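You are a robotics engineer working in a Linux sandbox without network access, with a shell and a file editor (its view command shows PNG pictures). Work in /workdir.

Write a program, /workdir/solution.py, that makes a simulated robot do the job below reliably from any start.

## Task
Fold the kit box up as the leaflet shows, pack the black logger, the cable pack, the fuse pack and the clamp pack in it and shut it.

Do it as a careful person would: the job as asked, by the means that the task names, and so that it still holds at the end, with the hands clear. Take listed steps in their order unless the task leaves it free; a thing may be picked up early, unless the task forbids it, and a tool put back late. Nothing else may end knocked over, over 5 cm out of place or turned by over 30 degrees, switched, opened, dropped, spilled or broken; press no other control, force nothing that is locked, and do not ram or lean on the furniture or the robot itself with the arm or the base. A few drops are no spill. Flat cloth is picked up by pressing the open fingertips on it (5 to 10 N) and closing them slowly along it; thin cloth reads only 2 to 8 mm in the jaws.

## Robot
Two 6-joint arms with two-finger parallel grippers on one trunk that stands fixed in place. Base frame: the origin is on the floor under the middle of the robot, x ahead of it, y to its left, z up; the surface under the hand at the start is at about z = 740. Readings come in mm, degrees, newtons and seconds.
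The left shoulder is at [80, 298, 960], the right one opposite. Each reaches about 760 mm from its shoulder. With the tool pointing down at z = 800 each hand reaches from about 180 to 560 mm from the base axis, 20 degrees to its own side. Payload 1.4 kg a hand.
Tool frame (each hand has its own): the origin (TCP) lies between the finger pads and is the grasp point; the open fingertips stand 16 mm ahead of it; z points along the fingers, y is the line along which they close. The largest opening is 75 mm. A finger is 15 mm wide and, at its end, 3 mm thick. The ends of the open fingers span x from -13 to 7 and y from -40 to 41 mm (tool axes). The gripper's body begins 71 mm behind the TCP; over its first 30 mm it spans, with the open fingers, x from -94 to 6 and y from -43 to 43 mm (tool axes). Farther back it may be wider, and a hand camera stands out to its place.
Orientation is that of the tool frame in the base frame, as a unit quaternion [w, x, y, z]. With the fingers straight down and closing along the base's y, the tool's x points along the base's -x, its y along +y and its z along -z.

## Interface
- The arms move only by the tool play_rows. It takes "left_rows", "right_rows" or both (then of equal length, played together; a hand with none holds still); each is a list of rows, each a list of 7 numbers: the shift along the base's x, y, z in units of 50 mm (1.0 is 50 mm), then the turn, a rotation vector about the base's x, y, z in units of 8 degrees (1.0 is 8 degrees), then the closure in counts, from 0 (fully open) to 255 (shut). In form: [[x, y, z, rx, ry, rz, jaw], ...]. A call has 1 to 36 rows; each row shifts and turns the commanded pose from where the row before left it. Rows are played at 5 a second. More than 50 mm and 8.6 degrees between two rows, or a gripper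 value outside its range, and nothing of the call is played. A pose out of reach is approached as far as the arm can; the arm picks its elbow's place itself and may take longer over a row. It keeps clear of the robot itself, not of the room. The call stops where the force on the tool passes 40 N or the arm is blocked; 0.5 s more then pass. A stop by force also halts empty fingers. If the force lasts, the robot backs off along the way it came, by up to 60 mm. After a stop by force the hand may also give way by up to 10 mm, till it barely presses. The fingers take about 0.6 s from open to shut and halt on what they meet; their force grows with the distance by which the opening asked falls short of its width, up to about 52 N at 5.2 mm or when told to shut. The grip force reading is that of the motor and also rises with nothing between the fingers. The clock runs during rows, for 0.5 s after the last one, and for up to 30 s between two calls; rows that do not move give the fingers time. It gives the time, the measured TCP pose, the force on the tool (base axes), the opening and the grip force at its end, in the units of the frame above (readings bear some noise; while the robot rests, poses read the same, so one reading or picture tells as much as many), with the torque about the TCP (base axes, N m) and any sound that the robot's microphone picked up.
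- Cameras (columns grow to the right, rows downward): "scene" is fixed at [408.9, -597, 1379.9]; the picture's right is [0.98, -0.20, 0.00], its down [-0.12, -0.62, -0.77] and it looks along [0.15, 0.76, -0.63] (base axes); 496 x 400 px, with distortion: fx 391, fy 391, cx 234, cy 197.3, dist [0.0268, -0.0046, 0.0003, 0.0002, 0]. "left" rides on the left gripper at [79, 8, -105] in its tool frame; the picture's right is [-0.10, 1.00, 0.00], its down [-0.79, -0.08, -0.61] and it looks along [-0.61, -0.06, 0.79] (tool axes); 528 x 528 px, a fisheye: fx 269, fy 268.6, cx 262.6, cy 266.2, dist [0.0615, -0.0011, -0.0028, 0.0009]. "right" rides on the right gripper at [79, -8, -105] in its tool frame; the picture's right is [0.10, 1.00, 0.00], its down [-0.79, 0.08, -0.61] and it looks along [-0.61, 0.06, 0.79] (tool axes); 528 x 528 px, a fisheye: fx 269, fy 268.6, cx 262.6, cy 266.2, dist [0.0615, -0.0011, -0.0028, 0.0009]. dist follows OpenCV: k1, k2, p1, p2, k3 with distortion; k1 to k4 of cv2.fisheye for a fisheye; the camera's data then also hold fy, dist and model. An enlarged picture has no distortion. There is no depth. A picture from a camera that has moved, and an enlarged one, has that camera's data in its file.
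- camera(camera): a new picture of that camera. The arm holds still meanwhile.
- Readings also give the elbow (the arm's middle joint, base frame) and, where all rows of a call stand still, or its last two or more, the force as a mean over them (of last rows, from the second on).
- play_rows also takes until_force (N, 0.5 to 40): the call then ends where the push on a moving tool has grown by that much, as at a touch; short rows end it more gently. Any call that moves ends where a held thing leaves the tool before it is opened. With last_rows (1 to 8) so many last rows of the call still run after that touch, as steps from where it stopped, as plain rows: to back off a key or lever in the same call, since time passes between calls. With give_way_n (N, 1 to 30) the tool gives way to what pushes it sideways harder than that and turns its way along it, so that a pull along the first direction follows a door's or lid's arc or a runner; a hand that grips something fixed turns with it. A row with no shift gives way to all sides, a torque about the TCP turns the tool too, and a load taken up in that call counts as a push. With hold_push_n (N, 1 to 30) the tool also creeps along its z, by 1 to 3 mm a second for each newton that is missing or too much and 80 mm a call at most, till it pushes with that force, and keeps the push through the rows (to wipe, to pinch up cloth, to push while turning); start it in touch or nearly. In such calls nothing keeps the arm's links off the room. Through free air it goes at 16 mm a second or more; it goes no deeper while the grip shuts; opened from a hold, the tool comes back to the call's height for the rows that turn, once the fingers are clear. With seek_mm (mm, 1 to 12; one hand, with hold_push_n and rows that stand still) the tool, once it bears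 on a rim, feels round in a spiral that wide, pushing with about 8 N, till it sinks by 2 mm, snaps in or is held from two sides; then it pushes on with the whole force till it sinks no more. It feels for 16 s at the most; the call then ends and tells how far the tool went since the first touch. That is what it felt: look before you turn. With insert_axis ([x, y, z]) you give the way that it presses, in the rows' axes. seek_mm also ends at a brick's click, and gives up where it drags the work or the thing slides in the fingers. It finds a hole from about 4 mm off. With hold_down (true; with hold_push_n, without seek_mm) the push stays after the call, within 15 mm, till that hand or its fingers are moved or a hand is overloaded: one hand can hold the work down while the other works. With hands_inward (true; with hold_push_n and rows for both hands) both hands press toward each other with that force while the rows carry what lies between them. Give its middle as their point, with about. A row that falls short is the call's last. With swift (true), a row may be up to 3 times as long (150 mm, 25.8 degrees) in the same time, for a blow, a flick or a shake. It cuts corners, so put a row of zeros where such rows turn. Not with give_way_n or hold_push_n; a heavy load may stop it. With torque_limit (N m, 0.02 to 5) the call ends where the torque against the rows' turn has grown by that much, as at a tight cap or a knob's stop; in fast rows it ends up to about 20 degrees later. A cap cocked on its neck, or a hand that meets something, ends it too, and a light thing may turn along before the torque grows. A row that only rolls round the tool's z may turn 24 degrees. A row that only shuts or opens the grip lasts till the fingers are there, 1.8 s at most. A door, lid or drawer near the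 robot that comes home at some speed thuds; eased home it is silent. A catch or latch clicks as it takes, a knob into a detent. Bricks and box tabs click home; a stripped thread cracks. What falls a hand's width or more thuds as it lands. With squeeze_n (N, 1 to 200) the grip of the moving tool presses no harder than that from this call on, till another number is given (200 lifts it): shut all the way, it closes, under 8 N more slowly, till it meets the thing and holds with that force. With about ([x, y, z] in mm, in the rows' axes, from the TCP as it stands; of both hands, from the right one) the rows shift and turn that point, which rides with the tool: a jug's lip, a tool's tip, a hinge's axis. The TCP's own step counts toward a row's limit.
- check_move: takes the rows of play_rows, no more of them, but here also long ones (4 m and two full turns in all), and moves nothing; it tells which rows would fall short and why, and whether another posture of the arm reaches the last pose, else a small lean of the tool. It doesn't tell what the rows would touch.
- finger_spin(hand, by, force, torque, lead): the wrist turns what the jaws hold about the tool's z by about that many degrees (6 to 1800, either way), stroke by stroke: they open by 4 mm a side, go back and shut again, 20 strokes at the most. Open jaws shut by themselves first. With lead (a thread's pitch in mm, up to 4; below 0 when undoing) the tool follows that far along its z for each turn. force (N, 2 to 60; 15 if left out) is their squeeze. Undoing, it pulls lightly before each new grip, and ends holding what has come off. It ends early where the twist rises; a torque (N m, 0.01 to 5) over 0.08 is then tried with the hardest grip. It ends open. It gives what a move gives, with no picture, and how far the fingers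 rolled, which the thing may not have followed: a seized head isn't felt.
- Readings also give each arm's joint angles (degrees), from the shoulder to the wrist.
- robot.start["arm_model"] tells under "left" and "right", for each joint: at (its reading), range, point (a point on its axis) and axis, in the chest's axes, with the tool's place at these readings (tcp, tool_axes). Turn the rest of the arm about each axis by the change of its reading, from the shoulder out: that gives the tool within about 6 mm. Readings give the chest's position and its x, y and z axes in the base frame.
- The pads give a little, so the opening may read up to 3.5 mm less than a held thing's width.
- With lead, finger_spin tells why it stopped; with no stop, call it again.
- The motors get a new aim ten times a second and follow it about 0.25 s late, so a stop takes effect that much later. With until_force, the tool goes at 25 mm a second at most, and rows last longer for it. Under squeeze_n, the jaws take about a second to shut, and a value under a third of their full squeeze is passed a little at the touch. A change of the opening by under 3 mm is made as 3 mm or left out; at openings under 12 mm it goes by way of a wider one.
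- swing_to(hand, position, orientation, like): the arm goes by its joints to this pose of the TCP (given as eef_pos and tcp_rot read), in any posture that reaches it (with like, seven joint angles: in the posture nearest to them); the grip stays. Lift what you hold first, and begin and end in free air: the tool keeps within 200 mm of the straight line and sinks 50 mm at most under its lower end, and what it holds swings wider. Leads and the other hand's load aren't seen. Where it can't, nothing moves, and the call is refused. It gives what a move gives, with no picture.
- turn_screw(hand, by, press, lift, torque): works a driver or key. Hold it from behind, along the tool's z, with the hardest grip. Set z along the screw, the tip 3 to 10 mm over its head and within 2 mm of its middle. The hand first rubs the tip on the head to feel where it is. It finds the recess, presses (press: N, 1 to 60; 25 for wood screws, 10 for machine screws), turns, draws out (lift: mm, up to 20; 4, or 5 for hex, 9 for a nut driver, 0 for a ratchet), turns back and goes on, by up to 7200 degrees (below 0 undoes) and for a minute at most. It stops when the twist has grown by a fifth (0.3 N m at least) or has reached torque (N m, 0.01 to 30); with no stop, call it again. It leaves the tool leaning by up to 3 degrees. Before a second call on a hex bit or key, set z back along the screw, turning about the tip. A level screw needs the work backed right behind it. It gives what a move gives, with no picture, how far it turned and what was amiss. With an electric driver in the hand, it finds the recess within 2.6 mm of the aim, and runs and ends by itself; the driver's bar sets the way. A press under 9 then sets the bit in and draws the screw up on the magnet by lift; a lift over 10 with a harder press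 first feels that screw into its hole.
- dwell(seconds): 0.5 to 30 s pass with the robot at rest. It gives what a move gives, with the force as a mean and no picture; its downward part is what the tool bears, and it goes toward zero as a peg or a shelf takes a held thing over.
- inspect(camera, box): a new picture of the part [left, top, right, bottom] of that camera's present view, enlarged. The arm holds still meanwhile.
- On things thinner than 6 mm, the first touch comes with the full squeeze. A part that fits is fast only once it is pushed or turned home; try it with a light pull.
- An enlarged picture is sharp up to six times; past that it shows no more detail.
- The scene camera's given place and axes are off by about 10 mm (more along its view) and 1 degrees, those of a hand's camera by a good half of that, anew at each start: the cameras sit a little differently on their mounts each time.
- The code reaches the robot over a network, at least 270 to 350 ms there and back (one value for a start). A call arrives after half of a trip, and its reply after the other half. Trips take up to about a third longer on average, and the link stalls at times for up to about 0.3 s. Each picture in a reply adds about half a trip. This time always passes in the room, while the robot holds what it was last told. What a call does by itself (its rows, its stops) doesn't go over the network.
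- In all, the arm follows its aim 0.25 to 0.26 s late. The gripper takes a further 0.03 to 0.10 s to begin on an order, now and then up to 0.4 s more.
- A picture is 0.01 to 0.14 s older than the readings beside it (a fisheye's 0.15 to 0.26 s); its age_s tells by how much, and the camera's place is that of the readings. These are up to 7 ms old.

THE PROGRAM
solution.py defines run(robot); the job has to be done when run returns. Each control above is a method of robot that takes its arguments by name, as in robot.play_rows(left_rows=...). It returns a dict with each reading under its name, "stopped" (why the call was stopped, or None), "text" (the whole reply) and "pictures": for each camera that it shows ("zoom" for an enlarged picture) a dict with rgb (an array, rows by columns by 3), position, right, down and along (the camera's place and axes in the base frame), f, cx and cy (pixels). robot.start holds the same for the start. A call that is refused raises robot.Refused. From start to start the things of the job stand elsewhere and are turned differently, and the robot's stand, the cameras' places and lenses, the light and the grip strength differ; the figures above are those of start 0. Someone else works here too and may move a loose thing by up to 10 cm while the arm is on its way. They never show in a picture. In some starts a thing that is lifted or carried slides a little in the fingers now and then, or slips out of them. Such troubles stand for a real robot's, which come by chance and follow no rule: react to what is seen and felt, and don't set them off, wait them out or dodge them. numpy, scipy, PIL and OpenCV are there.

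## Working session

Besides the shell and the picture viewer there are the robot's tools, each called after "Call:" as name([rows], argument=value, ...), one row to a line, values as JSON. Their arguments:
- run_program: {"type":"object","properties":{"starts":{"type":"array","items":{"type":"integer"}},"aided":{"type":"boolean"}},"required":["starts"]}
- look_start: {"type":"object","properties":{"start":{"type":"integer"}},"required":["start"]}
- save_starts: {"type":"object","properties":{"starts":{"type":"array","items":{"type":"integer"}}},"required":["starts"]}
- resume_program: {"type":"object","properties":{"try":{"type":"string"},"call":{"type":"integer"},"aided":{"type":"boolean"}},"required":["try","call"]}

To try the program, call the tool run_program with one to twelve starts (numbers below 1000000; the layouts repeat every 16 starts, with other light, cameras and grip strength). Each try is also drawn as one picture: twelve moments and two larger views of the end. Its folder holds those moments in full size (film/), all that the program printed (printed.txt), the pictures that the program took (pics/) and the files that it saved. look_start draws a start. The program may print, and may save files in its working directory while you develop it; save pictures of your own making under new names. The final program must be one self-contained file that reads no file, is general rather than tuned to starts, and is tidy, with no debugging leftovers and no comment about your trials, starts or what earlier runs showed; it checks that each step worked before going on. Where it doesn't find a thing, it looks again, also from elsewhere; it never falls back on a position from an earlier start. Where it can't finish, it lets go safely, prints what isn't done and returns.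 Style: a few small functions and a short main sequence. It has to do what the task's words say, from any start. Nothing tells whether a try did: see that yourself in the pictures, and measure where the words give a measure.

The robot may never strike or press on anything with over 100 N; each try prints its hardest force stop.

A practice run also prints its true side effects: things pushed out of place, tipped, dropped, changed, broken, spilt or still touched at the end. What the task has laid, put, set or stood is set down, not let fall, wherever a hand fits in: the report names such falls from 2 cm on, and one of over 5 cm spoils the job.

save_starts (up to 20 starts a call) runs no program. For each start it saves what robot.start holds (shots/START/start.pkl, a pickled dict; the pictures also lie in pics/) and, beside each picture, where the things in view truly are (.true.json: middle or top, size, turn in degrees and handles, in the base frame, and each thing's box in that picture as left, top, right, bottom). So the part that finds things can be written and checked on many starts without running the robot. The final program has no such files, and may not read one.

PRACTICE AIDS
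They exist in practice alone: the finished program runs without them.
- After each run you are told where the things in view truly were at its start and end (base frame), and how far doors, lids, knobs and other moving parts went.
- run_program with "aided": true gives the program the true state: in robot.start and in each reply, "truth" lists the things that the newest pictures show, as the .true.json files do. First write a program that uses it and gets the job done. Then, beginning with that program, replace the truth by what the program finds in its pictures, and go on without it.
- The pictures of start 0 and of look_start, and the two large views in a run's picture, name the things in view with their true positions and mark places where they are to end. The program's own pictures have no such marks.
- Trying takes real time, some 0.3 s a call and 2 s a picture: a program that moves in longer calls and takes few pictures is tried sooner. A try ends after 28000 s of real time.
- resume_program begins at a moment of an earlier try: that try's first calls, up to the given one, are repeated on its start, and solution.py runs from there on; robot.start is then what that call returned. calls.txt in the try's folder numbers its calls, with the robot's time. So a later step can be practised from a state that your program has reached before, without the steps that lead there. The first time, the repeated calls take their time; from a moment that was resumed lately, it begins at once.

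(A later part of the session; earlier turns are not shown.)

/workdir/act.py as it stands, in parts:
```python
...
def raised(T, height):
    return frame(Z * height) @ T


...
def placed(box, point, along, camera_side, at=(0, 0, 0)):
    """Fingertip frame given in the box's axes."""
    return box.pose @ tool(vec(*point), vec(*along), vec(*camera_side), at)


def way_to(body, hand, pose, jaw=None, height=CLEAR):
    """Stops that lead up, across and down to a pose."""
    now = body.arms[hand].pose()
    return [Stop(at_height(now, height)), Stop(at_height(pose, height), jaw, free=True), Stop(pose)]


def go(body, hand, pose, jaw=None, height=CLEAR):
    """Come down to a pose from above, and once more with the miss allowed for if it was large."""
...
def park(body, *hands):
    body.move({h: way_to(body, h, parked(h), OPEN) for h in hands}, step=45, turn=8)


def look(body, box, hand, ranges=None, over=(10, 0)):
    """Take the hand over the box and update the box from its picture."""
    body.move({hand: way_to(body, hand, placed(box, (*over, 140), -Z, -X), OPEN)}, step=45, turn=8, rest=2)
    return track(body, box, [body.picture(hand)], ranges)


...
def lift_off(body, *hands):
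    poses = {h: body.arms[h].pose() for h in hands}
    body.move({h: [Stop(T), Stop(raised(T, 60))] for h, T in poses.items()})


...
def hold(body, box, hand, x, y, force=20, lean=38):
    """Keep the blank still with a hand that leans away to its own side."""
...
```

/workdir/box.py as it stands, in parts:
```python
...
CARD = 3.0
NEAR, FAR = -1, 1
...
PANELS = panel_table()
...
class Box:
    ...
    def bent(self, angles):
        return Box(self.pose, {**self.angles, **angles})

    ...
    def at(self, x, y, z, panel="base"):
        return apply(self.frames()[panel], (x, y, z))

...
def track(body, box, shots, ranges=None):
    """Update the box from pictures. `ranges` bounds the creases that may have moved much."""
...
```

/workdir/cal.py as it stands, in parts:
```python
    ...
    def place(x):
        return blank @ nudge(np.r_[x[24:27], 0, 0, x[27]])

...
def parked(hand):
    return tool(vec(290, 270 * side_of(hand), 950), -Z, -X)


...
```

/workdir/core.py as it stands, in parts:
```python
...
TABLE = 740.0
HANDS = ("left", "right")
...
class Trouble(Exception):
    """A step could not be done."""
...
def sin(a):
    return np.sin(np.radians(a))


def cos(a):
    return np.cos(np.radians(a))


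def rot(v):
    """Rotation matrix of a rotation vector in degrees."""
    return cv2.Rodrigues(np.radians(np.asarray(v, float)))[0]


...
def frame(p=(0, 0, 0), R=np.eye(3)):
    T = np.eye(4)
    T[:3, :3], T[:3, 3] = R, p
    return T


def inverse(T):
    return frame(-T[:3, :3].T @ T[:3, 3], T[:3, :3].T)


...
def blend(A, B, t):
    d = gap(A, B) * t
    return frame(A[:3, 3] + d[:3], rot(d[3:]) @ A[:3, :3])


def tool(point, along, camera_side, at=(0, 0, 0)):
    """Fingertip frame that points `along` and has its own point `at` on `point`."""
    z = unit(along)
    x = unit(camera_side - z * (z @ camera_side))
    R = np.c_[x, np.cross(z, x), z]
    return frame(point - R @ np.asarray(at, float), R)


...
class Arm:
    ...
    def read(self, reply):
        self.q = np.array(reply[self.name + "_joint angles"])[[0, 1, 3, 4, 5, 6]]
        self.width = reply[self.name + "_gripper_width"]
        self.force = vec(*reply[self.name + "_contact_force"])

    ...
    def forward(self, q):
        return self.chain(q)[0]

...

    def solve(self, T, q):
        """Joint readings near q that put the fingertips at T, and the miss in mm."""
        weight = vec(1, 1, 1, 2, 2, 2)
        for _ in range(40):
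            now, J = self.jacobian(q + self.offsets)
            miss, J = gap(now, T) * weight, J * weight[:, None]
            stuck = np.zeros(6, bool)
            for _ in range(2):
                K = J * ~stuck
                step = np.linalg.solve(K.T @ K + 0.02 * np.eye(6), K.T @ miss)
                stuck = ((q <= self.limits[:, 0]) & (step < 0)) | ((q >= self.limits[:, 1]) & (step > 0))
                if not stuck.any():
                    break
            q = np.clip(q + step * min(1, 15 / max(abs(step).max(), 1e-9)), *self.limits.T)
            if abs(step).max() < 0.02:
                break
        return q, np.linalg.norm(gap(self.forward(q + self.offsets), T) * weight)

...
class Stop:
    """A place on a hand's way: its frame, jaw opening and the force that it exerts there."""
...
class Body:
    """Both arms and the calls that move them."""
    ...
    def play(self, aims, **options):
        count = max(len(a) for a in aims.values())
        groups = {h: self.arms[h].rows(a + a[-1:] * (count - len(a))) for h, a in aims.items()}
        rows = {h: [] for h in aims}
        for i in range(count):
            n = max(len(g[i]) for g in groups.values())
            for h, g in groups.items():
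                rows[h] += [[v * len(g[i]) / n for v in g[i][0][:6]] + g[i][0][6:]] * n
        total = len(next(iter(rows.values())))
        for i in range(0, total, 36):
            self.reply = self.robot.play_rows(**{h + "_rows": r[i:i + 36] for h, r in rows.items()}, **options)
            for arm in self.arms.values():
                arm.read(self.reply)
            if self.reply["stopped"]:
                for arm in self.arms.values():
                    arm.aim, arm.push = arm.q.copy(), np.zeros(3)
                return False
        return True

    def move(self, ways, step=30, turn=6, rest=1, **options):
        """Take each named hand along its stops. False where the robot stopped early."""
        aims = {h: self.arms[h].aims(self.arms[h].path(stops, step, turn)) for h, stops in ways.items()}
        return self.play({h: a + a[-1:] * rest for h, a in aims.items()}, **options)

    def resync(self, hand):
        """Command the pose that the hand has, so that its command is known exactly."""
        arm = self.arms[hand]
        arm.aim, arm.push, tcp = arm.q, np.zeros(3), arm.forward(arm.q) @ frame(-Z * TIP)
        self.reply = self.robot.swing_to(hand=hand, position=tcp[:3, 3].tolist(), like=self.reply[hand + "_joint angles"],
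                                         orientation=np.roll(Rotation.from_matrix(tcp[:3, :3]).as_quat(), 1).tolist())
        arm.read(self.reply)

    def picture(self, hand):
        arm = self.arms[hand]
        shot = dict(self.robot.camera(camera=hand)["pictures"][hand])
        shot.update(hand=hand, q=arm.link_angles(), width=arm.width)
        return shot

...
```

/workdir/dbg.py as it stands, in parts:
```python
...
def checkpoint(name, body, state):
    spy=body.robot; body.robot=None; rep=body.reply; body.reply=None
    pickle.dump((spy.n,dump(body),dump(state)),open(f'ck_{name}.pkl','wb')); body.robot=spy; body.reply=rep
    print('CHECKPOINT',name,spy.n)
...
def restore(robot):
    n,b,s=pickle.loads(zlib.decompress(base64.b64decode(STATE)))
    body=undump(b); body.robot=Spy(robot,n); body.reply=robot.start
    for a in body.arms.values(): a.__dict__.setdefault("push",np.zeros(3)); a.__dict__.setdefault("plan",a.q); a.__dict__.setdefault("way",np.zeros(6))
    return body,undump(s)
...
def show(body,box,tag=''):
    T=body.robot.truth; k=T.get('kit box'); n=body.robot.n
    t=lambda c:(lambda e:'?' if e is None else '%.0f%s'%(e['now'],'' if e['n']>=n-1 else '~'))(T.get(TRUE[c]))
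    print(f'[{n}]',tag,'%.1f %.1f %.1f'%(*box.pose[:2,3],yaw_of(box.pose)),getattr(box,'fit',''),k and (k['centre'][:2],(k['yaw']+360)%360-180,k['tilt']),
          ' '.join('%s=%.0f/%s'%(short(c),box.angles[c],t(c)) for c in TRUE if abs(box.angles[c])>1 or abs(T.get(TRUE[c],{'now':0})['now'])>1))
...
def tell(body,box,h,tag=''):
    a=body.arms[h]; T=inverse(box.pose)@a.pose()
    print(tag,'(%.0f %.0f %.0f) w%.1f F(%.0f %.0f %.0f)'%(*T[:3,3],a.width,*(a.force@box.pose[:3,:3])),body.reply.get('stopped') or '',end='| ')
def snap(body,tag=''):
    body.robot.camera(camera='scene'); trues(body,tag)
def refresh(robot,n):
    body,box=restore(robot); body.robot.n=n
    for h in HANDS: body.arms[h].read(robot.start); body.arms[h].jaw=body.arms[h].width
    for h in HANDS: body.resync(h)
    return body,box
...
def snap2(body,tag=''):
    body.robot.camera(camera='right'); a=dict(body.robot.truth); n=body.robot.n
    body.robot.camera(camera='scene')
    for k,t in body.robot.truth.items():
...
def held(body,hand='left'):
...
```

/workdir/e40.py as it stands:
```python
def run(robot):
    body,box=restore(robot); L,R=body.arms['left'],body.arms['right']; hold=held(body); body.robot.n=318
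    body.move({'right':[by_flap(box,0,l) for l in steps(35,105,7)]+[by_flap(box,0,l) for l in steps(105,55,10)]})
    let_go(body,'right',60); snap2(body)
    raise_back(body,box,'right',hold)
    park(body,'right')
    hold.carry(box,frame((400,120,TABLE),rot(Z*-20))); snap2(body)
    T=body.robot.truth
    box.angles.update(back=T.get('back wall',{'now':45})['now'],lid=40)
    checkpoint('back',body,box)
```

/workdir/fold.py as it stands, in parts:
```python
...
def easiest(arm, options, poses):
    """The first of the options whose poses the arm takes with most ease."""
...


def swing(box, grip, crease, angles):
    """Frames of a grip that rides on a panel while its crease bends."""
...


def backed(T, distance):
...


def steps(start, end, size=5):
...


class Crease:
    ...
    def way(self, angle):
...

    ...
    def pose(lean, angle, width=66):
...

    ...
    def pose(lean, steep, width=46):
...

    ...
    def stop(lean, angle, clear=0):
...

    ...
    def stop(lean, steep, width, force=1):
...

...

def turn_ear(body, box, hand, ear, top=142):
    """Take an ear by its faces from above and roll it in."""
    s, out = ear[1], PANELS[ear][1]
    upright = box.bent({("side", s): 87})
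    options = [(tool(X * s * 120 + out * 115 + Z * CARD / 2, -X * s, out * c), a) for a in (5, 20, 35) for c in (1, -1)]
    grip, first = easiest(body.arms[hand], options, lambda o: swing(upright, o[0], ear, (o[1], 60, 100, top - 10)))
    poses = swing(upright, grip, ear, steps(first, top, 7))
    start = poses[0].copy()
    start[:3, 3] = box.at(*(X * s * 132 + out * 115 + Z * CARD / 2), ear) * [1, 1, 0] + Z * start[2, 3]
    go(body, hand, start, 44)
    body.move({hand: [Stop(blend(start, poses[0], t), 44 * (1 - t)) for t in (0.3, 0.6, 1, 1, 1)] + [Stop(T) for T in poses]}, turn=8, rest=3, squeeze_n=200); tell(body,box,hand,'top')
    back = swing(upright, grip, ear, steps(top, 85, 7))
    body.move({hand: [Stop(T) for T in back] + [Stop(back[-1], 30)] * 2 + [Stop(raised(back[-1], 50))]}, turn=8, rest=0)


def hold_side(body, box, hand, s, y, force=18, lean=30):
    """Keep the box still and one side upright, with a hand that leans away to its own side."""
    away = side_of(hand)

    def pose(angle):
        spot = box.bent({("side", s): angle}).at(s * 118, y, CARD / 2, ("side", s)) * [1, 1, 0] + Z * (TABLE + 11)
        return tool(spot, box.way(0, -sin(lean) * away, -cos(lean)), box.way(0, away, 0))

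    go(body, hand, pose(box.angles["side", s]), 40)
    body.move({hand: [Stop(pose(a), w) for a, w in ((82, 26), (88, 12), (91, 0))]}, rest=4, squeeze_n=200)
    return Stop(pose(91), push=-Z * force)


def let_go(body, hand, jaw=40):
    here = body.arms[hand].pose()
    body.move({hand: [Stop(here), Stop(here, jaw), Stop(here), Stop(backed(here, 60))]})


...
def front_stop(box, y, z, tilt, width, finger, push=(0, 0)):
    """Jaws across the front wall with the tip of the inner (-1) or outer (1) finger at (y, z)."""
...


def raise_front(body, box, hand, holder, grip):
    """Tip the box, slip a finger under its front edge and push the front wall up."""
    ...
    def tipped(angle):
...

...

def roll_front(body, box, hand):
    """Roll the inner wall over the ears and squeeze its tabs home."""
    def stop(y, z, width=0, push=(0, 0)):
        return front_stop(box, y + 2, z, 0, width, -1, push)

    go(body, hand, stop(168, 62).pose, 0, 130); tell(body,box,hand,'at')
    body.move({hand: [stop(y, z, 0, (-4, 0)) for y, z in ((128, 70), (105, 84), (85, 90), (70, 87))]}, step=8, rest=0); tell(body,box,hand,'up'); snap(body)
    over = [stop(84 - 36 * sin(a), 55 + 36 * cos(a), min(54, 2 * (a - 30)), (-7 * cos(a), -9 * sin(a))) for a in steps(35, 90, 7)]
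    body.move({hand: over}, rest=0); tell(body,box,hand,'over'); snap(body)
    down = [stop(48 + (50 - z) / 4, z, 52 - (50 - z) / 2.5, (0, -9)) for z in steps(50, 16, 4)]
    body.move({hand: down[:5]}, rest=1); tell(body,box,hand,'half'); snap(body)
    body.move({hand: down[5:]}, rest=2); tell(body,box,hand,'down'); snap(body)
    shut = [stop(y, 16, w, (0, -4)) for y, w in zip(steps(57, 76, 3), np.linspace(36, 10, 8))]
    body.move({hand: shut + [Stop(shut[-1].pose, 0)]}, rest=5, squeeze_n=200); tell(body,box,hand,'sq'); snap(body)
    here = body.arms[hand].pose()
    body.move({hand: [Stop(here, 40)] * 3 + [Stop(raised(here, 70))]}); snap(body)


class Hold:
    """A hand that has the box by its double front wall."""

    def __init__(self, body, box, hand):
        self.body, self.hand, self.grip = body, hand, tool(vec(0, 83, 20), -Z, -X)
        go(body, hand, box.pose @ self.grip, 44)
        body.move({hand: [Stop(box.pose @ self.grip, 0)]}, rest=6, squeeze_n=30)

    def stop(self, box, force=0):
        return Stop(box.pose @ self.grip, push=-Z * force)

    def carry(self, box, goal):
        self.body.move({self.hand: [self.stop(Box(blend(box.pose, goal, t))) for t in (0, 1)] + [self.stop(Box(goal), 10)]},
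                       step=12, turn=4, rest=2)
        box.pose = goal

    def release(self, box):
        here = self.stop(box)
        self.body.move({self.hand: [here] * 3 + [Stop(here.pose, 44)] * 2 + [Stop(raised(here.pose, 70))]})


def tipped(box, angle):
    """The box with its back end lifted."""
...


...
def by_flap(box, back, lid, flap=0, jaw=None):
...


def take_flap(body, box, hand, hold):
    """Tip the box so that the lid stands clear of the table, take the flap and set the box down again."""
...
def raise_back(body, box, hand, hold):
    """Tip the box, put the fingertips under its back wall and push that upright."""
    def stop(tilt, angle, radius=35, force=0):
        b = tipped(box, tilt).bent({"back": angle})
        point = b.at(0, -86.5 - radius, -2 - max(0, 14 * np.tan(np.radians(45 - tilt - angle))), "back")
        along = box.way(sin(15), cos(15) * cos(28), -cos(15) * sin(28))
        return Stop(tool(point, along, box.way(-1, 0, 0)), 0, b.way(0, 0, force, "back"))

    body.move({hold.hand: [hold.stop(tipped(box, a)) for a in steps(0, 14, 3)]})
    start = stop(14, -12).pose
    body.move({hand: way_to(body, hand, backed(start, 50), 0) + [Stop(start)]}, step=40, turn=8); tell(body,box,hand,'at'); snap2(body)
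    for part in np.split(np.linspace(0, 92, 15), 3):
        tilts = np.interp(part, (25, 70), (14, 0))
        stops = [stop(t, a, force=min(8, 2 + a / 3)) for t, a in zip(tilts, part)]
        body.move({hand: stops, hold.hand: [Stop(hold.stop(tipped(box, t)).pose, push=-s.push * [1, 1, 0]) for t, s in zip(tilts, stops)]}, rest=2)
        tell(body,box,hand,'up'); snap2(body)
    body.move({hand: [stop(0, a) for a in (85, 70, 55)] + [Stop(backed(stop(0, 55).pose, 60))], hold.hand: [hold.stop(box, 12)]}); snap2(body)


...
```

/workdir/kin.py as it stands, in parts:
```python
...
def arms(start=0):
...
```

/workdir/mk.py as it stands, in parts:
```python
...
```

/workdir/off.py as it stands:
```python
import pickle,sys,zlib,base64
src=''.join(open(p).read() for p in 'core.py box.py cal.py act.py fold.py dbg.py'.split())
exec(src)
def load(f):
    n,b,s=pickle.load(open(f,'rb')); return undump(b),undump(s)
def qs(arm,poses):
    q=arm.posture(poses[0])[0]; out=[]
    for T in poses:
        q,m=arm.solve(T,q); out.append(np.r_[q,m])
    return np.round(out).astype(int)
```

Call:
resume_program(try="067_start13", call=318, aided=true)

```text
start 13: the program ran to its end; ended at 769 s after 25 calls; force stops 2, the hardest at 44 N; side effects: kit box front is still touched; kit box inner is still touched; picture: runs/069_start13/film.png
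truly, at the start (base frame, mm): kit box middle [443.0, 120.0, 741.0], turned -173.0 degrees; black logger middle [343.0, -296.0, 749.0], turned 59.0 degrees; kit box inside top [443.0, 119.0, 743.0], turned -173.0 degrees; cable pack middle [537.0, -328.0, 749.0], turned 2.0 degrees; fuse pack middle [352.0, 429.0, 748.0], turned 20.0 degrees; clamp pack middle [482.0, 400.0, 749.0], turned -171.0 degrees; kit box right front ear middle [315.0, 218.0, 741.0], turned to -0.0 degrees (shut 90.0, open 0.0); kit box right side middle [328.0, 107.0, 741.0], turned to 0.0 degrees (shut 90.0, open 0.0); kit box right back ear middle [341.0, -3.0, 741.0], turned to 0.0 degrees (shut 90.0, open 0.0); kit box right lid wing middle [364.0, -111.0, 741.0], turned to 0.0 degrees (shut 90.0, open 0.0); kit box front wall middle [430.0, 231.0, 741.0], turned to -0.0 degrees (shut 90.0, open 0.0); kit box wall top middle [427.0, 258.0, 741.0], turned to -0.0 degrees (shut 90.0, open 0.0); kit box inner wall middle [423.0, 286.0, 741.0], turned to -0.0 degrees (shut 90.0, open 0.0); kit box back wall middle [456.0, 10.0, 741.0], turned to -0.0 degrees (shut 90.0, open 0.0); kit box lid middle [468.0, -96.0, 741.0], turned to 0.0 degrees (shut 90.0, open 0.0); kit box lid flap middle [480.0, -196.0, 741.0], turned to 0.0 degrees (shut 90.0, open 0.0)
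truly, at the end (base frame, mm): kit box middle [409.0, 108.0, 742.0], turned 161.0 degrees; black logger middle [343.0, -296.0, 749.0], turned 59.0 degrees; kit box inside top [408.0, 107.0, 743.0], turned 161.0 degrees; cable pack middle [537.0, -328.0, 749.0], turned 2.0 degrees; fuse pack middle [352.0, 429.0, 748.0], turned 20.0 degrees; clamp pack middle [482.0, 400.0, 749.0], turned -171.0 degrees; kit box inner wall middle [435.0, 185.0, 766.0], turned to 91.1 degrees (shut 90.0, open 0.0); kit box front wall middle [437.0, 191.0, 766.0], turned to 89.6 degrees (shut 90.0, open 0.0); kit box wall top middle [436.0, 188.0, 791.0], turned to 89.4 degrees (shut 90.0, open 0.0); kit box right front ear middle [376.0, 207.0, 766.0], turned to 89.6 degrees (shut 90.0, open 0.0); kit box right side middle [322.0, 138.0, 766.0], turned to 89.3 degrees (shut 90.0, open 0.0); kit box left side middle [496.0, 79.0, 766.0], turned to 89.3 degrees (shut 90.0, open 0.0); kit box lid flap middle [322.0, -151.0, 861.0], turned to -0.8 degrees (shut 90.0, open 0.0); kit box right back ear middle [318.0, 43.0, 767.0], turned to 74.7 degrees (shut 90.0, open 0.0); kit box left back ear middle [442.0, 2.0, 766.0], turned to 74.8 degrees (shut 90.0, open 0.0); kit box back wall middle [374.0, 3.0, 742.0], turned to -0.3 degrees (shut 90.0, open 0.0)
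truly, parts that move: kit box right front ear turns from 90 (shut) to 0 (open) degrees: -0 at the start, -0 to 90 on the way, 89.6 at the end; kit box right side turns from 90 (shut) to 0 (open) degrees: 0 at the start, 0 to 89.3 on the way, 89.3 at the end; kit box right back ear turns from 90 (shut) to 0 (open) degrees: 0 at the start, 0 to 74.8 on the way, 74.7 at the end; kit box right lid wing turns from 90 (shut) to 0 (open) degrees: 0 at the start, 0 to 0.3 on the way, 0.3 at the end; kit box front wall turns from 90 (shut) to 0 (open) degrees: -0 at the start, -0 to 90.6 on the way, 89.6 at the end; kit box wall top turns from 90 (shut) to 0 (open) degrees: -0 at the start, -0 to 91 on the way, 89.4 at the end; kit box inner wall turns from 90 (shut) to 0 (open) degrees: -0 at the start, -0 to 91.1 on the way, 91.1 at the end; kit box back wall turns from 90 (shut) to 0 (open) degrees: -0 at the start, -0.3 to -0 on the way, -0.3 at the end
[323]  [409.0, 97.0, 742.0] -5.0 0 lid=42 flap=1 w-=0~ w+=1~ be-=75 be+=75
at (15 -142 51) w2.2 F(-5 -32 17) | [327]  [426.0, 201.0, 742.0] -5.0 1 lid=23 flap=5 w-=0 w+=1 be-=75~ be+=75~
up (13 -127 68) w2.4 F(-2 -22 2) | [330]  [430.0, 209.0, 745.0] -6.0 2 lid=30 flap=1 w-=0 w+=1 be-=75~ be+=75~
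TEXT 331 ['stopped in row 6 (right hand): the force on the tool passed its limit at 41 N (the readings are from after the stop); the commande'] []
up (17 -130 61) w2.1 F(1 -6 -0) stopped in row 6 (right hand): the force on the tool passed its limit at 41 N (the readings are from after the stop); the commanded pose is now the measured one| [333]  [435.0, 210.0, 757.0] -6.0 10 lid=27 flap=3 w-=0 w+=1 be-=75~ be+=75~
TEXT 334 ['stopped in row 5 (right hand): the force on the tool passed its limit at 44 N (the readings are from after the stop); the commande'] []
up (19 -125 60) w2.1 F(-0 -5 2) stopped in row 5 (right hand): the force on the tool passed its limit at 44 N (the readings are from after the stop); the commanded pose is now the measured one| [336]  [435.0, 215.0, 757.0] -6.0 10 lid=26 flap=3 w-=0 w+=1 be-=75~ be+=75~
[339]  [425.0, 169.0, 743.0] -9.0 1 lid=28 flap=4 w-=0 w+=1 be-=75~ be+=75~
[343]  [409.0, 108.0, 742.0] -19.0 0 back=-0 lid=28~ flap=-1 w-=0~ w+=1~ be-=75 be+=75
CHECKPOINT back 343
```

```bash
cd /workdir && python3 - <<'EOF'
s=open('fold.py').read()
s=s.replace('''    body.move({hold.hand: [hold.stop(tipped(box, a)) for a in steps(0, 14, 3)]})
    start = stop(14, -12).pose
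    body.move({hand: way_to(body, hand, backed(start, 50), 0) + [Stop(start)]}, step=40, turn=8); tell(body,box,hand,'at'); snap2(body)
''','''    start = stop(16, -12).pose
    body.move({hand: [Stop(backed(start, 270), 0)]})
    body.move({hold.hand: [hold.stop(tipped(box, a)) for a in steps(0, 16, 3)]})
    body.move({hand: [Stop(backed(start, d)) for d in (60, 30, 10, 0)]}); tell(body,box,hand,'at'); snap2(body)
    if abs(body.arms[hand].force).max()>9: raise Trouble
''').replace("(25, 70), (14, 0))","(25, 70), (16, 0))").replace("tell(body,box,hand,'up'); snap2(body)\n","tell(body,box,hand,'up'); snap2(body)\n        if body.reply['stopped']: raise Trouble\n")
open('fold.py','w').write(s)
EOF
cat > a19.py <<'EOF'
from off import *
body,box=load('runs/067_start13/ck_flap.pkl'); L,R=body.arms['left'],body.arms['right']
b=tipped(box,16).bent({'back':-12}); along=box.way(sin(15), cos(15) * cos(28), -cos(15) * sin(28))
T=tool(b.at(0,-121.5,-14,'back'),along,box.way(-1,0,0)); print(T[:3,3])
T2=tool(box.at(0,-90,36),along,box.way(-1,0,0))
print(qs(R,[by_flap(box,0,55).pose,backed(T,270),backed(T,130),T,T2]))
EOF
python3 a19.py; python3 mk.py e40.py 13 runs/067_start13/ck_flap.pkl
```

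```text
[392.  -15.3 776.5]
[[  9   6 123  24  62  30   0]
 [-26   7 136  41  27 -10   0]
 [  2  20 148 -28  36  41   0]
 [ 21  44 134 -51  50  60   0]
 [ 24  45 131 -51  53  62   0]]
resume runs/067_start13 call 320
```

Call:
resume_program(try="067_start13", call=318, aided=true)

```text
start 13: the program ran to its end; ended at 770 s after 26 calls; force stops 0; side effects: kit box front is still touched; kit box inner is still touched; picture: runs/070_start13/film.png
truly, at the start (base frame, mm): kit box middle [443.0, 120.0, 741.0], turned -173.0 degrees; black logger middle [343.0, -296.0, 749.0], turned 59.0 degrees; kit box inside top [443.0, 119.0, 743.0], turned -173.0 degrees; cable pack middle [537.0, -328.0, 749.0], turned 2.0 degrees; fuse pack middle [352.0, 429.0, 748.0], turned 20.0 degrees; clamp pack middle [482.0, 400.0, 749.0], turned -171.0 degrees; kit box right front ear middle [315.0, 218.0, 741.0], turned to -0.0 degrees (shut 90.0, open 0.0); kit box right side middle [328.0, 107.0, 741.0], turned to 0.0 degrees (shut 90.0, open 0.0); kit box right back ear middle [341.0, -3.0, 741.0], turned to 0.0 degrees (shut 90.0, open 0.0); kit box right lid wing middle [364.0, -111.0, 741.0], turned to 0.0 degrees (shut 90.0, open 0.0); kit box front wall middle [430.0, 231.0, 741.0], turned to -0.0 degrees (shut 90.0, open 0.0); kit box wall top middle [427.0, 258.0, 741.0], turned to -0.0 degrees (shut 90.0, open 0.0); kit box inner wall middle [423.0, 286.0, 741.0], turned to -0.0 degrees (shut 90.0, open 0.0); kit box back wall middle [456.0, 10.0, 741.0], turned to -0.0 degrees (shut 90.0, open 0.0); kit box lid middle [468.0, -96.0, 741.0], turned to 0.0 degrees (shut 90.0, open 0.0); kit box lid flap middle [480.0, -196.0, 741.0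], turned to 0.0 degrees (shut 90.0, open 0.0)
truly, at the end (base frame, mm): kit box middle [407.0, 112.0, 741.0], turned 161.0 degrees; black logger middle [343.0, -296.0, 749.0], turned 59.0 degrees; kit box inside top [407.0, 110.0, 743.0], turned 161.0 degrees; cable pack middle [537.0, -328.0, 749.0], turned 2.0 degrees; fuse pack middle [352.0, 429.0, 748.0], turned 20.0 degrees; clamp pack middle [482.0, 400.0, 749.0], turned -171.0 degrees; kit box inner wall middle [433.0, 188.0, 766.0], turned to 90.2 degrees (shut 90.0, open 0.0); kit box front wall middle [435.0, 194.0, 766.0], turned to 89.8 degrees (shut 90.0, open 0.0); kit box wall top middle [434.0, 190.0, 790.0], turned to 90.4 degrees (shut 90.0, open 0.0); kit box right front ear middle [375.0, 211.0, 766.0], turned to 89.6 degrees (shut 90.0, open 0.0); kit box right side middle [320.0, 141.0, 766.0], turned to 89.3 degrees (shut 90.0, open 0.0); kit box left side middle [494.0, 82.0, 766.0], turned to 89.3 degrees (shut 90.0, open 0.0); kit box lid flap middle [319.0, -149.0, 860.0], turned to 1.1 degrees (shut 90.0, open 0.0); kit box right back ear middle [316.0, 47.0, 766.0], turned to 75.2 degrees (shut 90.0, open 0.0); kit box left back ear middle [440.0, 5.0, 766.0], turned to 75.3 degrees (shut 90.0, open 0.0); kit box back wall middle [371.0, 6.0, 742.0], turned to -0.0 degrees (shut 90.0, open 0.0)
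truly, parts that move: kit box right front ear turns from 90 (shut) to 0 (open) degrees: -0 at the start, -0 to 90 on the way, 89.6 at the end; kit box right side turns from 90 (shut) to 0 (open) degrees: 0 at the start, 0 to 89.3 on the way, 89.3 at the end; kit box right back ear turns from 90 (shut) to 0 (open) degrees: 0 at the start, 0 to 75.2 on the way, 75.2 at the end; kit box right lid wing turns from 90 (shut) to 0 (open) degrees: 0 at the start, 0 to 0.3 on the way, 0.3 at the end; kit box front wall turns from 90 (shut) to 0 (open) degrees: -0 at the start, -0 to 90.5 on the way, 89.8 at the end; kit box wall top turns from 90 (shut) to 0 (open) degrees: -0 at the start, -0 to 91 on the way, 90.4 at the end; kit box inner wall turns from 90 (shut) to 0 (open) degrees: -0 at the start, -0 to 90.2 on the way, 90.2 at the end; kit box back wall turns from 90 (shut) to 0 (open) degrees: -0 at the start, -1.3 to 12.4 on the way, -0 at the end
[323]  [409.0, 97.0, 742.0] -5.0 0 lid=42 flap=1 w-=0~ w+=1~ be-=75 be+=75
at (-3 -115 35) w0.0 F(-1 -1 2) | [328]  [409.0, 99.0, 764.0] -6.0 15 back=-1 lid=41 flap=1~ w-=0 w+=1~ be-=75 be+=75
up (2 -109 75) w0.0 F(-1 -7 -4) | [331]  [409.0, 96.0, 772.0] -6.0 20 back=12 lid=40 flap=1~ w-=0 w+=1~ be-=75 be+=75
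up (-3 -113 34) w0.0 F(-2 -10 -1) | [334]  [409.0, 100.0, 757.0] -7.0 8 back=12 lid=40 flap=1~ w-=0 w+=1~ be-=75 be+=75
up (-5 -107 13) w0.0 F(-3 -12 0) | [337]  [411.0, 108.0, 751.0] -8.0 2 back=12 lid=48 flap=1~ w-=0~ w+=1~ be-=75 be+=75
[340]  [409.0, 106.0, 742.0] -8.0 0 back=4 lid=52 flap=1 w-=0 w+=1 be-=75 be+=75~
[344]  [407.0, 112.0, 741.0] -19.0 0 back=-0 lid=52~ flap=1 w-=0~ w+=1~ be-=75 be+=75
CHECKPOINT back 344
```

```bash
cd /workdir
python3 - <<'EOF'
s=open('fold.py').read()
i=s.index('def turn_ear'); j=s.index('def hold_side')
s=s[:i]+'''def turn_ear(body, box, hand, ear, top=166):
    """Take an ear by its faces from above and roll it in."""
    s, out = ear[1], PANELS[ear][1]
    upright, spot = box.bent({("side", s): 88}), X * s * 128 + out * 121 + Z * CARD / 2
    options = [(tool(spot, -X * s, out * c), max(a, box.angles[ear])) for a in (5, 20, 35) for c in (-1, 1)]
    grip, first = easiest(body.arms[hand], options, lambda o: swing(upright, o[0], ear, (o[1], 90, 125, top - 4)))
    poses = swing(upright, grip, ear, steps(first, top, 7))
    start = poses[0].copy()
    start[:3, 3] = box.at(*spot, ear) * [1, 1, 0] + Z * start[2, 3]
    go(body, hand, start, 44)
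    body.move({hand: [Stop(blend(start, poses[0], t), 44 * (1 - t)) for t in (0.3, 0.6, 1, 1, 1)] + [Stop(T) for T in poses]}, turn=8, rest=3, squeeze_n=200); tell(body,box,hand,'top'); snap2(body)
    back = swing(upright, grip, ear, steps(top, 90, 7))
    body.move({hand: [Stop(T) for T in back] + [Stop(back[-1], 30)] * 2 + [Stop(raised(back[-1], 50))]}, turn=8, rest=0)


'''+s[j:]
open('fold.py','w').write(s)
EOF
cat > e41.py <<'EOF'
def run(robot):
    body,box=restore(robot); L,R=body.arms['left'],body.arms['right']; hold=held(body)
    box.angles.update({'back':0,'lid':50,'top':90,('side',1):89,('side',-1):89})
    body.move({'right':[Stop(raised(R.pose(),60)),Stop(placed(box,(0,-60,230),-Z,-X),free=True),Stop(placed(box,(0,-60,130),-Z,-X))]})
    print(track(body,box,[body.picture('right')])); show(body,box)
    hold.grip=inverse(box.pose)@L.forward(L.plan+L.offsets)
    for s in (FAR,NEAR):
        turn_ear(body,box,'right',('back ear',s))
    snap2(body)
    body.move({'right':[Stop(placed(box,(0,-60,230),-Z,-X),free=True),Stop(raised(parked('right'),40),free=True)]})
    checkpoint('ears',body,box)
    hold.carry(box,frame((400,105,TABLE),rot(Z*-8)))
    raise_back(body,box,'right',hold)
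    park(body,'right')
    checkpoint('back',body,box)
EOF
python3 mk.py e41.py 13 runs/070_start13/ck_back.pkl
```

```text
resume runs/070_start13 call 344
```

Call:
resume_program(try="070_start13", call=344, aided=true)

```text
start 13: the program crashed; ended at 814 s after 19 calls; force stops 0; side effects: kit box front is still touched; kit box inner is still touched; picture: runs/071_start13/film.png
truly, at the start (base frame, mm): kit box middle [443.0, 120.0, 741.0], turned -173.0 degrees; black logger middle [343.0, -296.0, 749.0], turned 59.0 degrees; kit box inside top [443.0, 119.0, 743.0], turned -173.0 degrees; cable pack middle [537.0, -328.0, 749.0], turned 2.0 degrees; fuse pack middle [352.0, 429.0, 748.0], turned 20.0 degrees; clamp pack middle [482.0, 400.0, 749.0], turned -171.0 degrees; kit box right front ear middle [315.0, 218.0, 741.0], turned to -0.0 degrees (shut 90.0, open 0.0); kit box right side middle [328.0, 107.0, 741.0], turned to 0.0 degrees (shut 90.0, open 0.0); kit box right back ear middle [341.0, -3.0, 741.0], turned to 0.0 degrees (shut 90.0, open 0.0); kit box right lid wing middle [364.0, -111.0, 741.0], turned to 0.0 degrees (shut 90.0, open 0.0); kit box front wall middle [430.0, 231.0, 741.0], turned to -0.0 degrees (shut 90.0, open 0.0); kit box wall top middle [427.0, 258.0, 741.0], turned to -0.0 degrees (shut 90.0, open 0.0); kit box inner wall middle [423.0, 286.0, 741.0], turned to -0.0 degrees (shut 90.0, open 0.0); kit box back wall middle [456.0, 10.0, 741.0], turned to -0.0 degrees (shut 90.0, open 0.0); kit box lid middle [468.0, -96.0, 741.0], turned to 0.0 degrees (shut 90.0, open 0.0); kit box lid flap middle [480.0, -196.0, 741.0], turned to 0.0 degrees (shut 90.0, open 0.0)
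truly, at the end (base frame, mm): kit box middle [405.0, 106.0, 764.0], turned 171.0 degrees; black logger middle [343.0, -296.0, 749.0], turned 59.0 degrees; kit box inside top [405.0, 105.0, 766.0], turned 171.0 degrees; cable pack middle [537.0, -328.0, 749.0], turned 2.0 degrees; clamp pack middle [482.0, 400.0, 749.0], turned -171.0 degrees; kit box inner wall middle [418.0, 189.0, 767.0], turned to 90.2 degrees (shut 90.0, open 0.0); kit box front wall middle [419.0, 196.0, 766.0], turned to 89.5 degrees (shut 90.0, open 0.0); kit box wall top middle [420.0, 198.0, 790.0], turned to 90.3 degrees (shut 90.0, open 0.0); kit box right back ear middle [326.0, 30.0, 812.0], turned to 61.3 degrees (shut 90.0, open 0.0); kit box right front ear middle [358.0, 201.0, 766.0], turned to 89.6 degrees (shut 90.0, open 0.0); kit box back wall middle [389.0, 0.0, 792.0], turned to -1.3 degrees (shut 90.0, open 0.0); kit box right side middle [317.0, 126.0, 788.0], turned to 91.5 degrees (shut 90.0, open 0.0); kit box lid middle [378.0, -74.0, 861.0], turned to 37.9 degrees (shut 90.0, open 0.0); kit box right lid wing middle [273.0, -60.0, 864.0], turned to 0.3 degrees (shut 90.0, open 0.0); kit box left back ear middle [457.0, 21.0, 808.0], turned to 86.0 degrees (shut 90.0, open 0.0); kit box left side middle [496.0, 99.0, 787.0], turned to 90.9 degrees (shut 90.0, open 0.0)
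truly, parts that move: kit box right front ear turns from 90 (shut) to 0 (open) degrees: -0 at the start, -0 to 90 on the way, 89.6 at the end; kit box right side turns from 90 (shut) to 0 (open) degrees: 0 at the start, 0 to 91.5 on the way, 91.5 at the end; kit box right back ear turns from 90 (shut) to 0 (open) degrees: 0 at the start, 0 to 121 on the way, 61.3 at the end; kit box right lid wing turns from 90 (shut) to 0 (open) degrees: 0 at the start, 0 to 0.3 on the way, 0.3 at the end; kit box front wall turns from 90 (shut) to 0 (open) degrees: -0 at the start, -0 to 90.5 on the way, 89.5 at the end; kit box wall top turns from 90 (shut) to 0 (open) degrees: -0 at the start, -0 to 91 on the way, 90.3 at the end; kit box inner wall turns from 90 (shut) to 0 (open) degrees: -0 at the start, -0 to 90.3 on the way, 90.2 at the end; kit box back wall turns from 90 (shut) to 0 (open) degrees: -0 at the start, -1.5 to 12.4 on the way, -1.3 at the end
False
[346]  400.0 120.0 -20.0 (66, 189) ([407.0, 112.0], -19.0, 0) front=87/90 top=90/90 inner=90/90 lid=50/40 flap=0/1~ s-=89/89 fe-=90/90 be-=77/75 s+=89/89 fe+=90/? be+=77/75
top (77 -48 35) w2.8 F(-8 -4 -0) | [350]  [408.0, 109.0, 742.0] -18.0 0 back=-0 lid=40~ flap=1~ w+=1 be-=75 be+=149
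TEXT 353 ['right hand out of reach, approached as far as the arm can: row 15 (row 15: the arm would meet the other arm; short by 4.0 mm and 7'] []
top (-64 -72 43) w2.1 F(-2 -7 1) | [355]  [407.0, 111.0, 744.0] -19.0 2 back=-2 lid=39~ flap=1~ w-=0 w+=1~ be-=121 be+=86
[358]  [410.0, 111.0, 742.0] -18.0 0 back=-1 lid=38 flap=1~ w-=0 w+=1~ be-=61 be+=86
TEXT 359 ['right hand out of reach, approached as far as the arm can: row 2 (row 2: joint 6 at its end (1 is at the shoulder); short by 4.0 m'] []
CHECKPOINT ears 359
TEXT 361 ['right hand out of reach, approached as far as the arm can: row 1 (row 1: joint 6 at its end (1 is at the shoulder); short by 41.0 '] []
OUT OF REACH ['right hand out of reach, approached as far as the arm can: row 1 (row 1: joint 6 at its end (1 is at the shoulder); short by 30.0 ']
```

```bash
cd /workdir && python3 - <<'EOF'
s=open('core.py').read()
s=s.replace('''            if self.reply["stopped"]:
                for arm in self.arms.values():
                    arm.aim, arm.push = arm.q.copy(), np.zeros(3)
                return False
        return True
''','''            if self.reply["stopped"] or "out of reach" in self.reply["text"]:
                why = self.reply["stopped"] or "a pose was out of reach"
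                for hand in HANDS:
                    self.resync(hand)
                raise Trouble(why)
''').replace('''along its stops. False where the robot stopped early."""''','''along its stops."""''').replace("        return self.play({h: a + a[-1:] * rest","        self.play({h: a + a[-1:] * rest")
s=s.replace('''    def solve(self, T, q):''','''    def place(self):
        """Where the hand is, or where it was sent if it is pressing and so bent."""
        return self.forward(self.plan + self.offsets) if self.push.any() else self.pose()

    def solve(self, T, q):''')
open('core.py','w').write(s)
s=open('fold.py').read()
s=s.replace('''    here = body.arms[hand].pose()
    body.move({hand: [Stop(here), Stop(here, jaw), Stop(here), Stop(backed(here, 60))]})''','''    here = body.arms[hand].place()
    body.move({hand: [Stop(here)] * 3 + [Stop(here, jaw)] * 2 + [Stop(backed(here, 60))]})''')
i=s.index('def roll_front'); j=s.index('class Hold')
s=s[:i]+'''def roll_front(body, box, hand):
    """Roll the inner wall over the ears and down into the box."""
    def stop(y, z, width=0, push=(0, 0)):
        return front_stop(box, y + 2, z, 0, width, -1, push)

    go(body, hand, stop(168, 62).pose, 0, 130); tell(body,box,hand,'at')
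    body.move({hand: [stop(y, z, 0, (-4, 0)) for y, z in ((128, 70), (105, 84), (85, 90), (70, 87))]}, step=8, rest=0); tell(body,box,hand,'up'); snap(body)
    over = [stop(84 - 36 * sin(a), 55 + 36 * cos(a), min(54, 2 * (a - 30)), (-7 * cos(a), -6 * sin(a))) for a in steps(35, 90, 7)]
    down = [stop(48 + (50 - z) / 4, z, 52 - (50 - z) / 2.5, (0, -5)) for z in steps(50, 16, 4)]
    body.move({hand: over + down}, rest=2); tell(body,box,hand,'down'); snap(body)
    shut = [stop(y, 17, w, (0, -1)) for y, w in zip(steps(57, 74, 3), np.linspace(36, 14, 7))]
    body.move({hand: shut}, squeeze_n=25); tell(body,box,hand,'shut'); snap(body)


def seat_front(body, box, hand):
    """Squeeze the tabs into their slots and press them home. True where they clicked."""
    def squeezing(lean, force):
        return Stop(placed(box, (0, 83, 17), (0, sin(lean), -cos(lean)), -X), 0, -Z * force)

    body.move({hand: [squeezing(0, 1)] * 6 + [squeezing(0, 10), squeezing(4, 10), squeezing(8, 10)]}, rest=2, squeeze_n=25); tell(body,box,hand,'sq'); snap(body)
    heard = body.reply["text"]
    body.move({hand: [squeezing(3, 1)]})
    let_go(body, hand); snap(body)
    pose = placed(box, (0, 82, 53), -Z, Y)
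    go(body, hand, raised(pose, 10), 70, 80)
    body.move({hand: [Stop(pose, push=-Z * force) for force in (0, 8, 16, 22, 26)]}, step=4, rest=3); tell(body,box,hand,'seat'); snap(body)
    heard += body.reply["text"]
    lift_off(body, hand)
    return "click" in heard


'''+s[j:]
s=s.replace("        if body.reply['stopped']: raise Trouble\n","")
s=s.replace("tell(body,box,hand,'top'); snap2(body)\n    back = swing(upright","tell(body,box,hand,'top'); snap(body)\n    back = swing(upright")
open('fold.py','w').write(s)
s=open('act.py').read()
s=s.replace("poses = {h: body.arms[h].pose() for h in hands}","poses = {h: body.arms[h].place() for h in hands}").replace("    now = body.arms[hand].pose()\n","    now = body.arms[hand].place()\n")
open('act.py','w').write(s)
EOF
cat > e42.py <<'EOF'
def run(robot):
    body,box=refresh(robot,165); L,R=body.arms['left'],body.arms['right']
    hold(body,box,'left',0,110,10)
    for s in (FAR,NEAR):
        turn_ear(body,box,'right',('back ear',s)); box.angles['back ear',s]=86
    park(body,'right'); lift_off(body,'left')
    look(body,box,'left'); show(body,box); park(body,'left')
    hold(body,box,'right',0,-110,10)
    for s in (FAR,NEAR):
        turn_ear(body,box,'left',('front ear',s)); box.angles['front ear',s]=86
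    park(body,'left'); lift_off(body,'right'); park(body,'right')
    look(body,box,'left'); show(body,box); park(body,'left')
    checkpoint('ears',body,box)
    grip=hold_side(body,box,'right',NEAR,-25)
    box.angles['side',NEAR]=90
    look(body,box,'left',over=(10,130)); show(body,box)
    raise_front(body,box,'left','right',grip)
    if body.robot.truth['front wall']['now']<20: return
    box.angles.update(front=42,inner=5,top=2)
    look(body,box,'left',over=(10,130)); show(body,box)
    checkpoint('raised',body,box)
    roll_front(body,box,'left')
    print('CLICK',seat_front(body,box,'left'))
    park(body,'left'); let_go(body,'right'); park(body,'right')
    box.angles.update(front=90,top=90,inner=90)
    for s in (1,-1): box.angles.update({('side',s):90,('front ear',s):90})
    look(body,box,'left'); show(body,box)
    checkpoint('front',body,box)
EOF
python3 mk.py e42.py 13 runs/058_start13/ck_sides.pkl
```

```text
resume runs/058_start13 call 165
```

Call:
resume_program(try="058_start13", call=165, aided=true)

```text
start 13: the program ran to its end; ended at 627 s after 75 calls; force stops 0; side effects: none; picture: runs/072_start13/film.png
truly, at the start (base frame, mm): kit box middle [443.0, 120.0, 741.0], turned -173.0 degrees; black logger middle [343.0, -296.0, 749.0], turned 59.0 degrees; kit box inside top [443.0, 119.0, 743.0], turned -173.0 degrees; cable pack middle [537.0, -328.0, 749.0], turned 2.0 degrees; fuse pack middle [352.0, 429.0, 748.0], turned 20.0 degrees; clamp pack middle [482.0, 400.0, 749.0], turned -171.0 degrees; kit box right front ear middle [315.0, 218.0, 741.0], turned to -0.0 degrees (shut 90.0, open 0.0); kit box right side middle [328.0, 107.0, 741.0], turned to 0.0 degrees (shut 90.0, open 0.0); kit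 box right back ear middle [341.0, -3.0, 741.0], turned to 0.0 degrees (shut 90.0, open 0.0); kit box right lid wing middle [364.0, -111.0, 741.0], turned to 0.0 degrees (shut 90.0, open 0.0); kit box front wall middle [430.0, 231.0, 741.0], turned to -0.0 degrees (shut 90.0, open 0.0); kit box wall top middle [427.0, 258.0, 741.0], turned to -0.0 degrees (shut 90.0, open 0.0); kit box inner wall middle [423.0, 286.0, 741.0], turned to -0.0 degrees (shut 90.0, open 0.0); kit box back wall middle [456.0, 10.0, 741.0], turned to -0.0 degrees (shut 90.0, open 0.0); kit box lid middle [468.0, -96.0, 741.0], turned to 0.0 degrees (shut 90.0, open 0.0); kit box lid flap middle [480.0, -196.0, 741.0], turned to 0.0 degrees (shut 90.0, open 0.0)
truly, at the end (base frame, mm): kit box middle [401.0, 90.0, 742.0], turned 174.0 degrees; black logger middle [343.0, -296.0, 749.0], turned 59.0 degrees; kit box inside top [400.0, 88.0, 743.0], turned 174.0 degrees; cable pack middle [537.0, -328.0, 749.0], turned 2.0 degrees; fuse pack middle [352.0, 429.0, 748.0], turned 20.0 degrees; clamp pack middle [482.0, 400.0, 749.0], turned -171.0 degrees; kit box wall top middle [409.0, 173.0, 791.0], turned to 80.4 degrees (shut 90.0, open 0.0); kit box inner wall middle [409.0, 169.0, 768.0], turned to 98.6 degrees (shut 90.0, open 0.0); kit box left side middle [492.0, 80.0, 766.0], turned to 88.7 degrees (shut 90.0, open 0.0); kit box front wall middle [410.0, 176.0, 766.0], turned to 89.5 degrees (shut 90.0, open 0.0); kit box left back ear middle [456.0, -1.0, 767.0], turned to 86.9 degrees (shut 90.0, open 0.0); kit box right side middle [310.0, 100.0, 766.0], turned to 89.8 degrees (shut 90.0, open 0.0); kit box right front ear middle [347.0, 180.0, 766.0], turned to 89.6 degrees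 (shut 90.0, open 0.0); kit box right back ear middle [328.0, 15.0, 766.0], turned to 91.1 degrees (shut 90.0, open 0.0); kit box back wall middle [389.0, -21.0, 742.0], turned to -0.2 degrees (shut 90.0, open 0.0); kit box lid flap middle [367.0, -227.0, 742.0], turned to 0.1 degrees (shut 90.0, open 0.0)
truly, parts that move: kit box right front ear turns from 90 (shut) to 0 (open) degrees: -0 at the start, -0.1 to 166.7 on the way, 89.6 at the end; kit box right side turns from 90 (shut) to 0 (open) degrees: 0 at the start, 0 to 135 on the way, 89.8 at the end; kit box right back ear turns from 90 (shut) to 0 (open) degrees: 0 at the start, -1.2 to 166.8 on the way, 91.1 at the end; kit box right lid wing turns from 90 (shut) to 0 (open) degrees: 0 at the start, 0 to 0.3 on the way, 0.3 at the end; kit box front wall turns from 90 (shut) to 0 (open) degrees: -0 at the start, -0.4 to 90.6 on the way, 89.5 at the end; kit box wall top turns from 90 (shut) to 0 (open) degrees: -0 at the start, -0 to 97.1 on the way, 80.4 at the end; kit box inner wall turns from 90 (shut) to 0 (open) degrees: -0 at the start, -0 to 103.7 on the way, 98.6 at the end; kit box back wall turns from 90 (shut) to 0 (open) degrees: -0 at the start, -0.4 to 1.8 on the way, -0.2 at the end
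er=0/1 s-=77/76 fe-=0/11 be-=86/91 s+=86/86 fe+=0/-17 be+=86/87
OFF [-3.5 -1.9 -2.7] top (75 47 35) w2.2 F(2 0 -1) | [189]  ([399.0, 90.0, 743.0], -6.0, 1) inner=1~ s-=76 fe-=11~ be-=91 s+=87 fe+=157 be+=87
top (-88 44 38) w2.0 F(1 -3 -1) | [193]  ([397.0, 92.0, 741.0], -5.0, 0) inner=1~ s-=88 fe-=167 be-=91 s+=86~ fe+=87~ be+=87
[199]  393.9 95.3 -4.7 (183, 218) ([398.0, 92.0], -5.0, 0) s-=77/76 fe-=86/91 be-=86/91 s+=87/86 fe+=86/87 be+=86/87
CHECKPOINT ears 200
[204]  391.5 99.0 -5.2 (120, 183) ([397.0, 93.0], -6.0, 0) s-=90/90 fe-=86/91 be-=86/91 s+=87/86~ fe+=86/87 be+=88/87
[206]  ([397.0, 88.0, 754.0], -6.0, 5) back=2 s-=86 fe-=91 be-=91 s+=86~ fe+=87 be+=87
OFF [-2.6  3.8 -3. ] at (0 182 26) w69.0 F(0 1 2) | in (-1 148 23) w69.0 F(3 2 -1) | [210]  ([397.0, 88.0, 755.0], -5.0, 5) back=2 s-=86 fe-=91 be-=91 s+=86~ fe+=87 be+=87
[212]  ([397.0, 88.0, 742.0], -6.0, 0) front=10 top=5 inner=4 s-=90 fe-=91 be-=91 s+=86~ fe+=87 be+=87
up (-0 61 112) w69.2 F(3 2 -2) | [214]  ([398.0, 88.0, 742.0], -6.0, 0) front=81 top=7 inner=6 s-=90 fe-=91 be-=91 s+=86 fe+=88 be+=87
[216]  ([398.0, 88.0, 741.0], -6.0, 0) front=39 top=1 inner=1 s-=90 fe-=91 be-=91 s+=86~ fe+=87 be+=87
[218]  393.4 95.0 -5.4 (102, 190) ([398.0, 88.0], -6.0, 0) front=39/39 top=2/1 inner=5/1 s-=90/90 fe-=86/91 be-=86/91 s+=86/86~ fe+=86/87 be+=88/87
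CHECKPOINT raised 218
at (0 170 61) w0.0 F(-0 0 2) | up (1 71 88) w0.0 F(-5 6 1) | [221]  ([398.0, 88.0, 741.0], -6.0, 0) front=91 top=14 inner=11 s-=90 fe-=91 be-=91 s+=86 fe+=91 be+=87
down (0 69 11) w38.8 F(-0 -2 3) | [223]  ([398.0, 88.0, 741.0], -6.0, 0) front=88 top=97 inner=45 s-=90 fe-=90 be-=91 s+=90 fe+=90 be+=87
shut (1 78 11) w19.2 F(1 -1 2) | [225]  ([398.0, 88.0, 741.0], -6.0, 0) front=89 top=78 inner=90 s-=90 fe-=90 be-=91 s+=89 fe+=90 be+=87
sq (-1 82 9) w9.8 F(-1 4 7) | [227]  ([398.0, 88.0, 741.0], -6.0, 0) front=90 top=77 inner=104 s-=90 fe-=90 be-=91 s+=89 fe+=90 be+=87
[230]  ([398.0, 88.0, 741.0], -6.0, 0) front=90 top=77 inner=102 s-=90 fe-=90 be-=91 s+=89 fe+=90 be+=87
OFF [-1.3  3.   5.9] OFF [ 2.7 -0.1  5.3] TEXT 233 ['heard: click, click'] []
seat (-8 75 51) w69.7 F(7 5 30) | [234]  ([398.0, 89.0, 741.0], -6.0, 0) front=90 top=80 inner=99 s-=90 fe-=90 be-=91 s+=89 fe+=90 be+=87
TEXT 235 ['the right forearm leant on something, up to 8 N'] []
CLICK True
[240]  397.7 93.4 -5.4 (166, 207) ([401.0, 90.0], -6.0, 0) front=87/90 top=88/80 inner=90/99 s-=90/90 fe-=90/90 be-=86/91 s+=89/89 fe+=90/90 be+=89/87
CHECKPOINT front 240
```

```bash
cd /workdir
python3 - <<'EOF'
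s=open('fold.py').read()
i=s.index('def seat_front'); j=s.index('class Hold')
s=s[:i]+'''def squeeze_front(body, box, hand):
    """Squeeze the double wall so that its tabs start in their slots."""
    def squeezing(lean, force):
        return Stop(placed(box, (0, 83, 19), (0, sin(lean), -cos(lean)), -X), 0, -Z * force)

    body.move({hand: [squeezing(0, 1)] * 6 + [squeezing(0, 8), squeezing(4, 8), squeezing(8, 8)]}, rest=2, squeeze_n=25); tell(body,box,hand,'sq'); snap(body)
    body.move({hand: [squeezing(3, 1)]})
    let_go(body, hand)


def press_front(body, box, hand):
    """Press the tabs home from above."""
    pose = placed(box, (0, 82, 53), -Z, Y)
    go(body, hand, raised(pose, 10), 70)
    body.move({hand: [Stop(pose, push=-Z * force) for force in (0, 8, 16, 22, 26)]}, step=4, rest=3); tell(body,box,hand,'seat'); snap(body)
    lift_off(body, hand)


'''+s[j:]
open('fold.py','w').write(s)
EOF
cat > e43.py <<'EOF'
def run(robot):
    body,box=restore(robot); L,R=body.arms['left'],body.arms['right']
    press_front(body,box,'left')
    look(body,box,'left'); show(body,box)
    hold=Hold(body,box,'left')
    take_flap(body,box,'right',hold)
    body.move({'right':[by_flap(box,0,l) for l in steps(35,108,7)]+[by_flap(box,0,l) for l in steps(108,55,10)]})
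    let_go(body,'right',60); snap2(body)
    checkpoint('lid',body,box)
    raise_back(body,box,'right',hold)
    park(body,'right')
    hold.carry(box,frame((400,120,TABLE),rot(Z*-20))); snap2(body)
    checkpoint('back',body,box)
EOF
python3 mk.py e43.py 13 runs/072_start13/ck_front.pkl
```

```text
resume runs/072_start13 call 240
```

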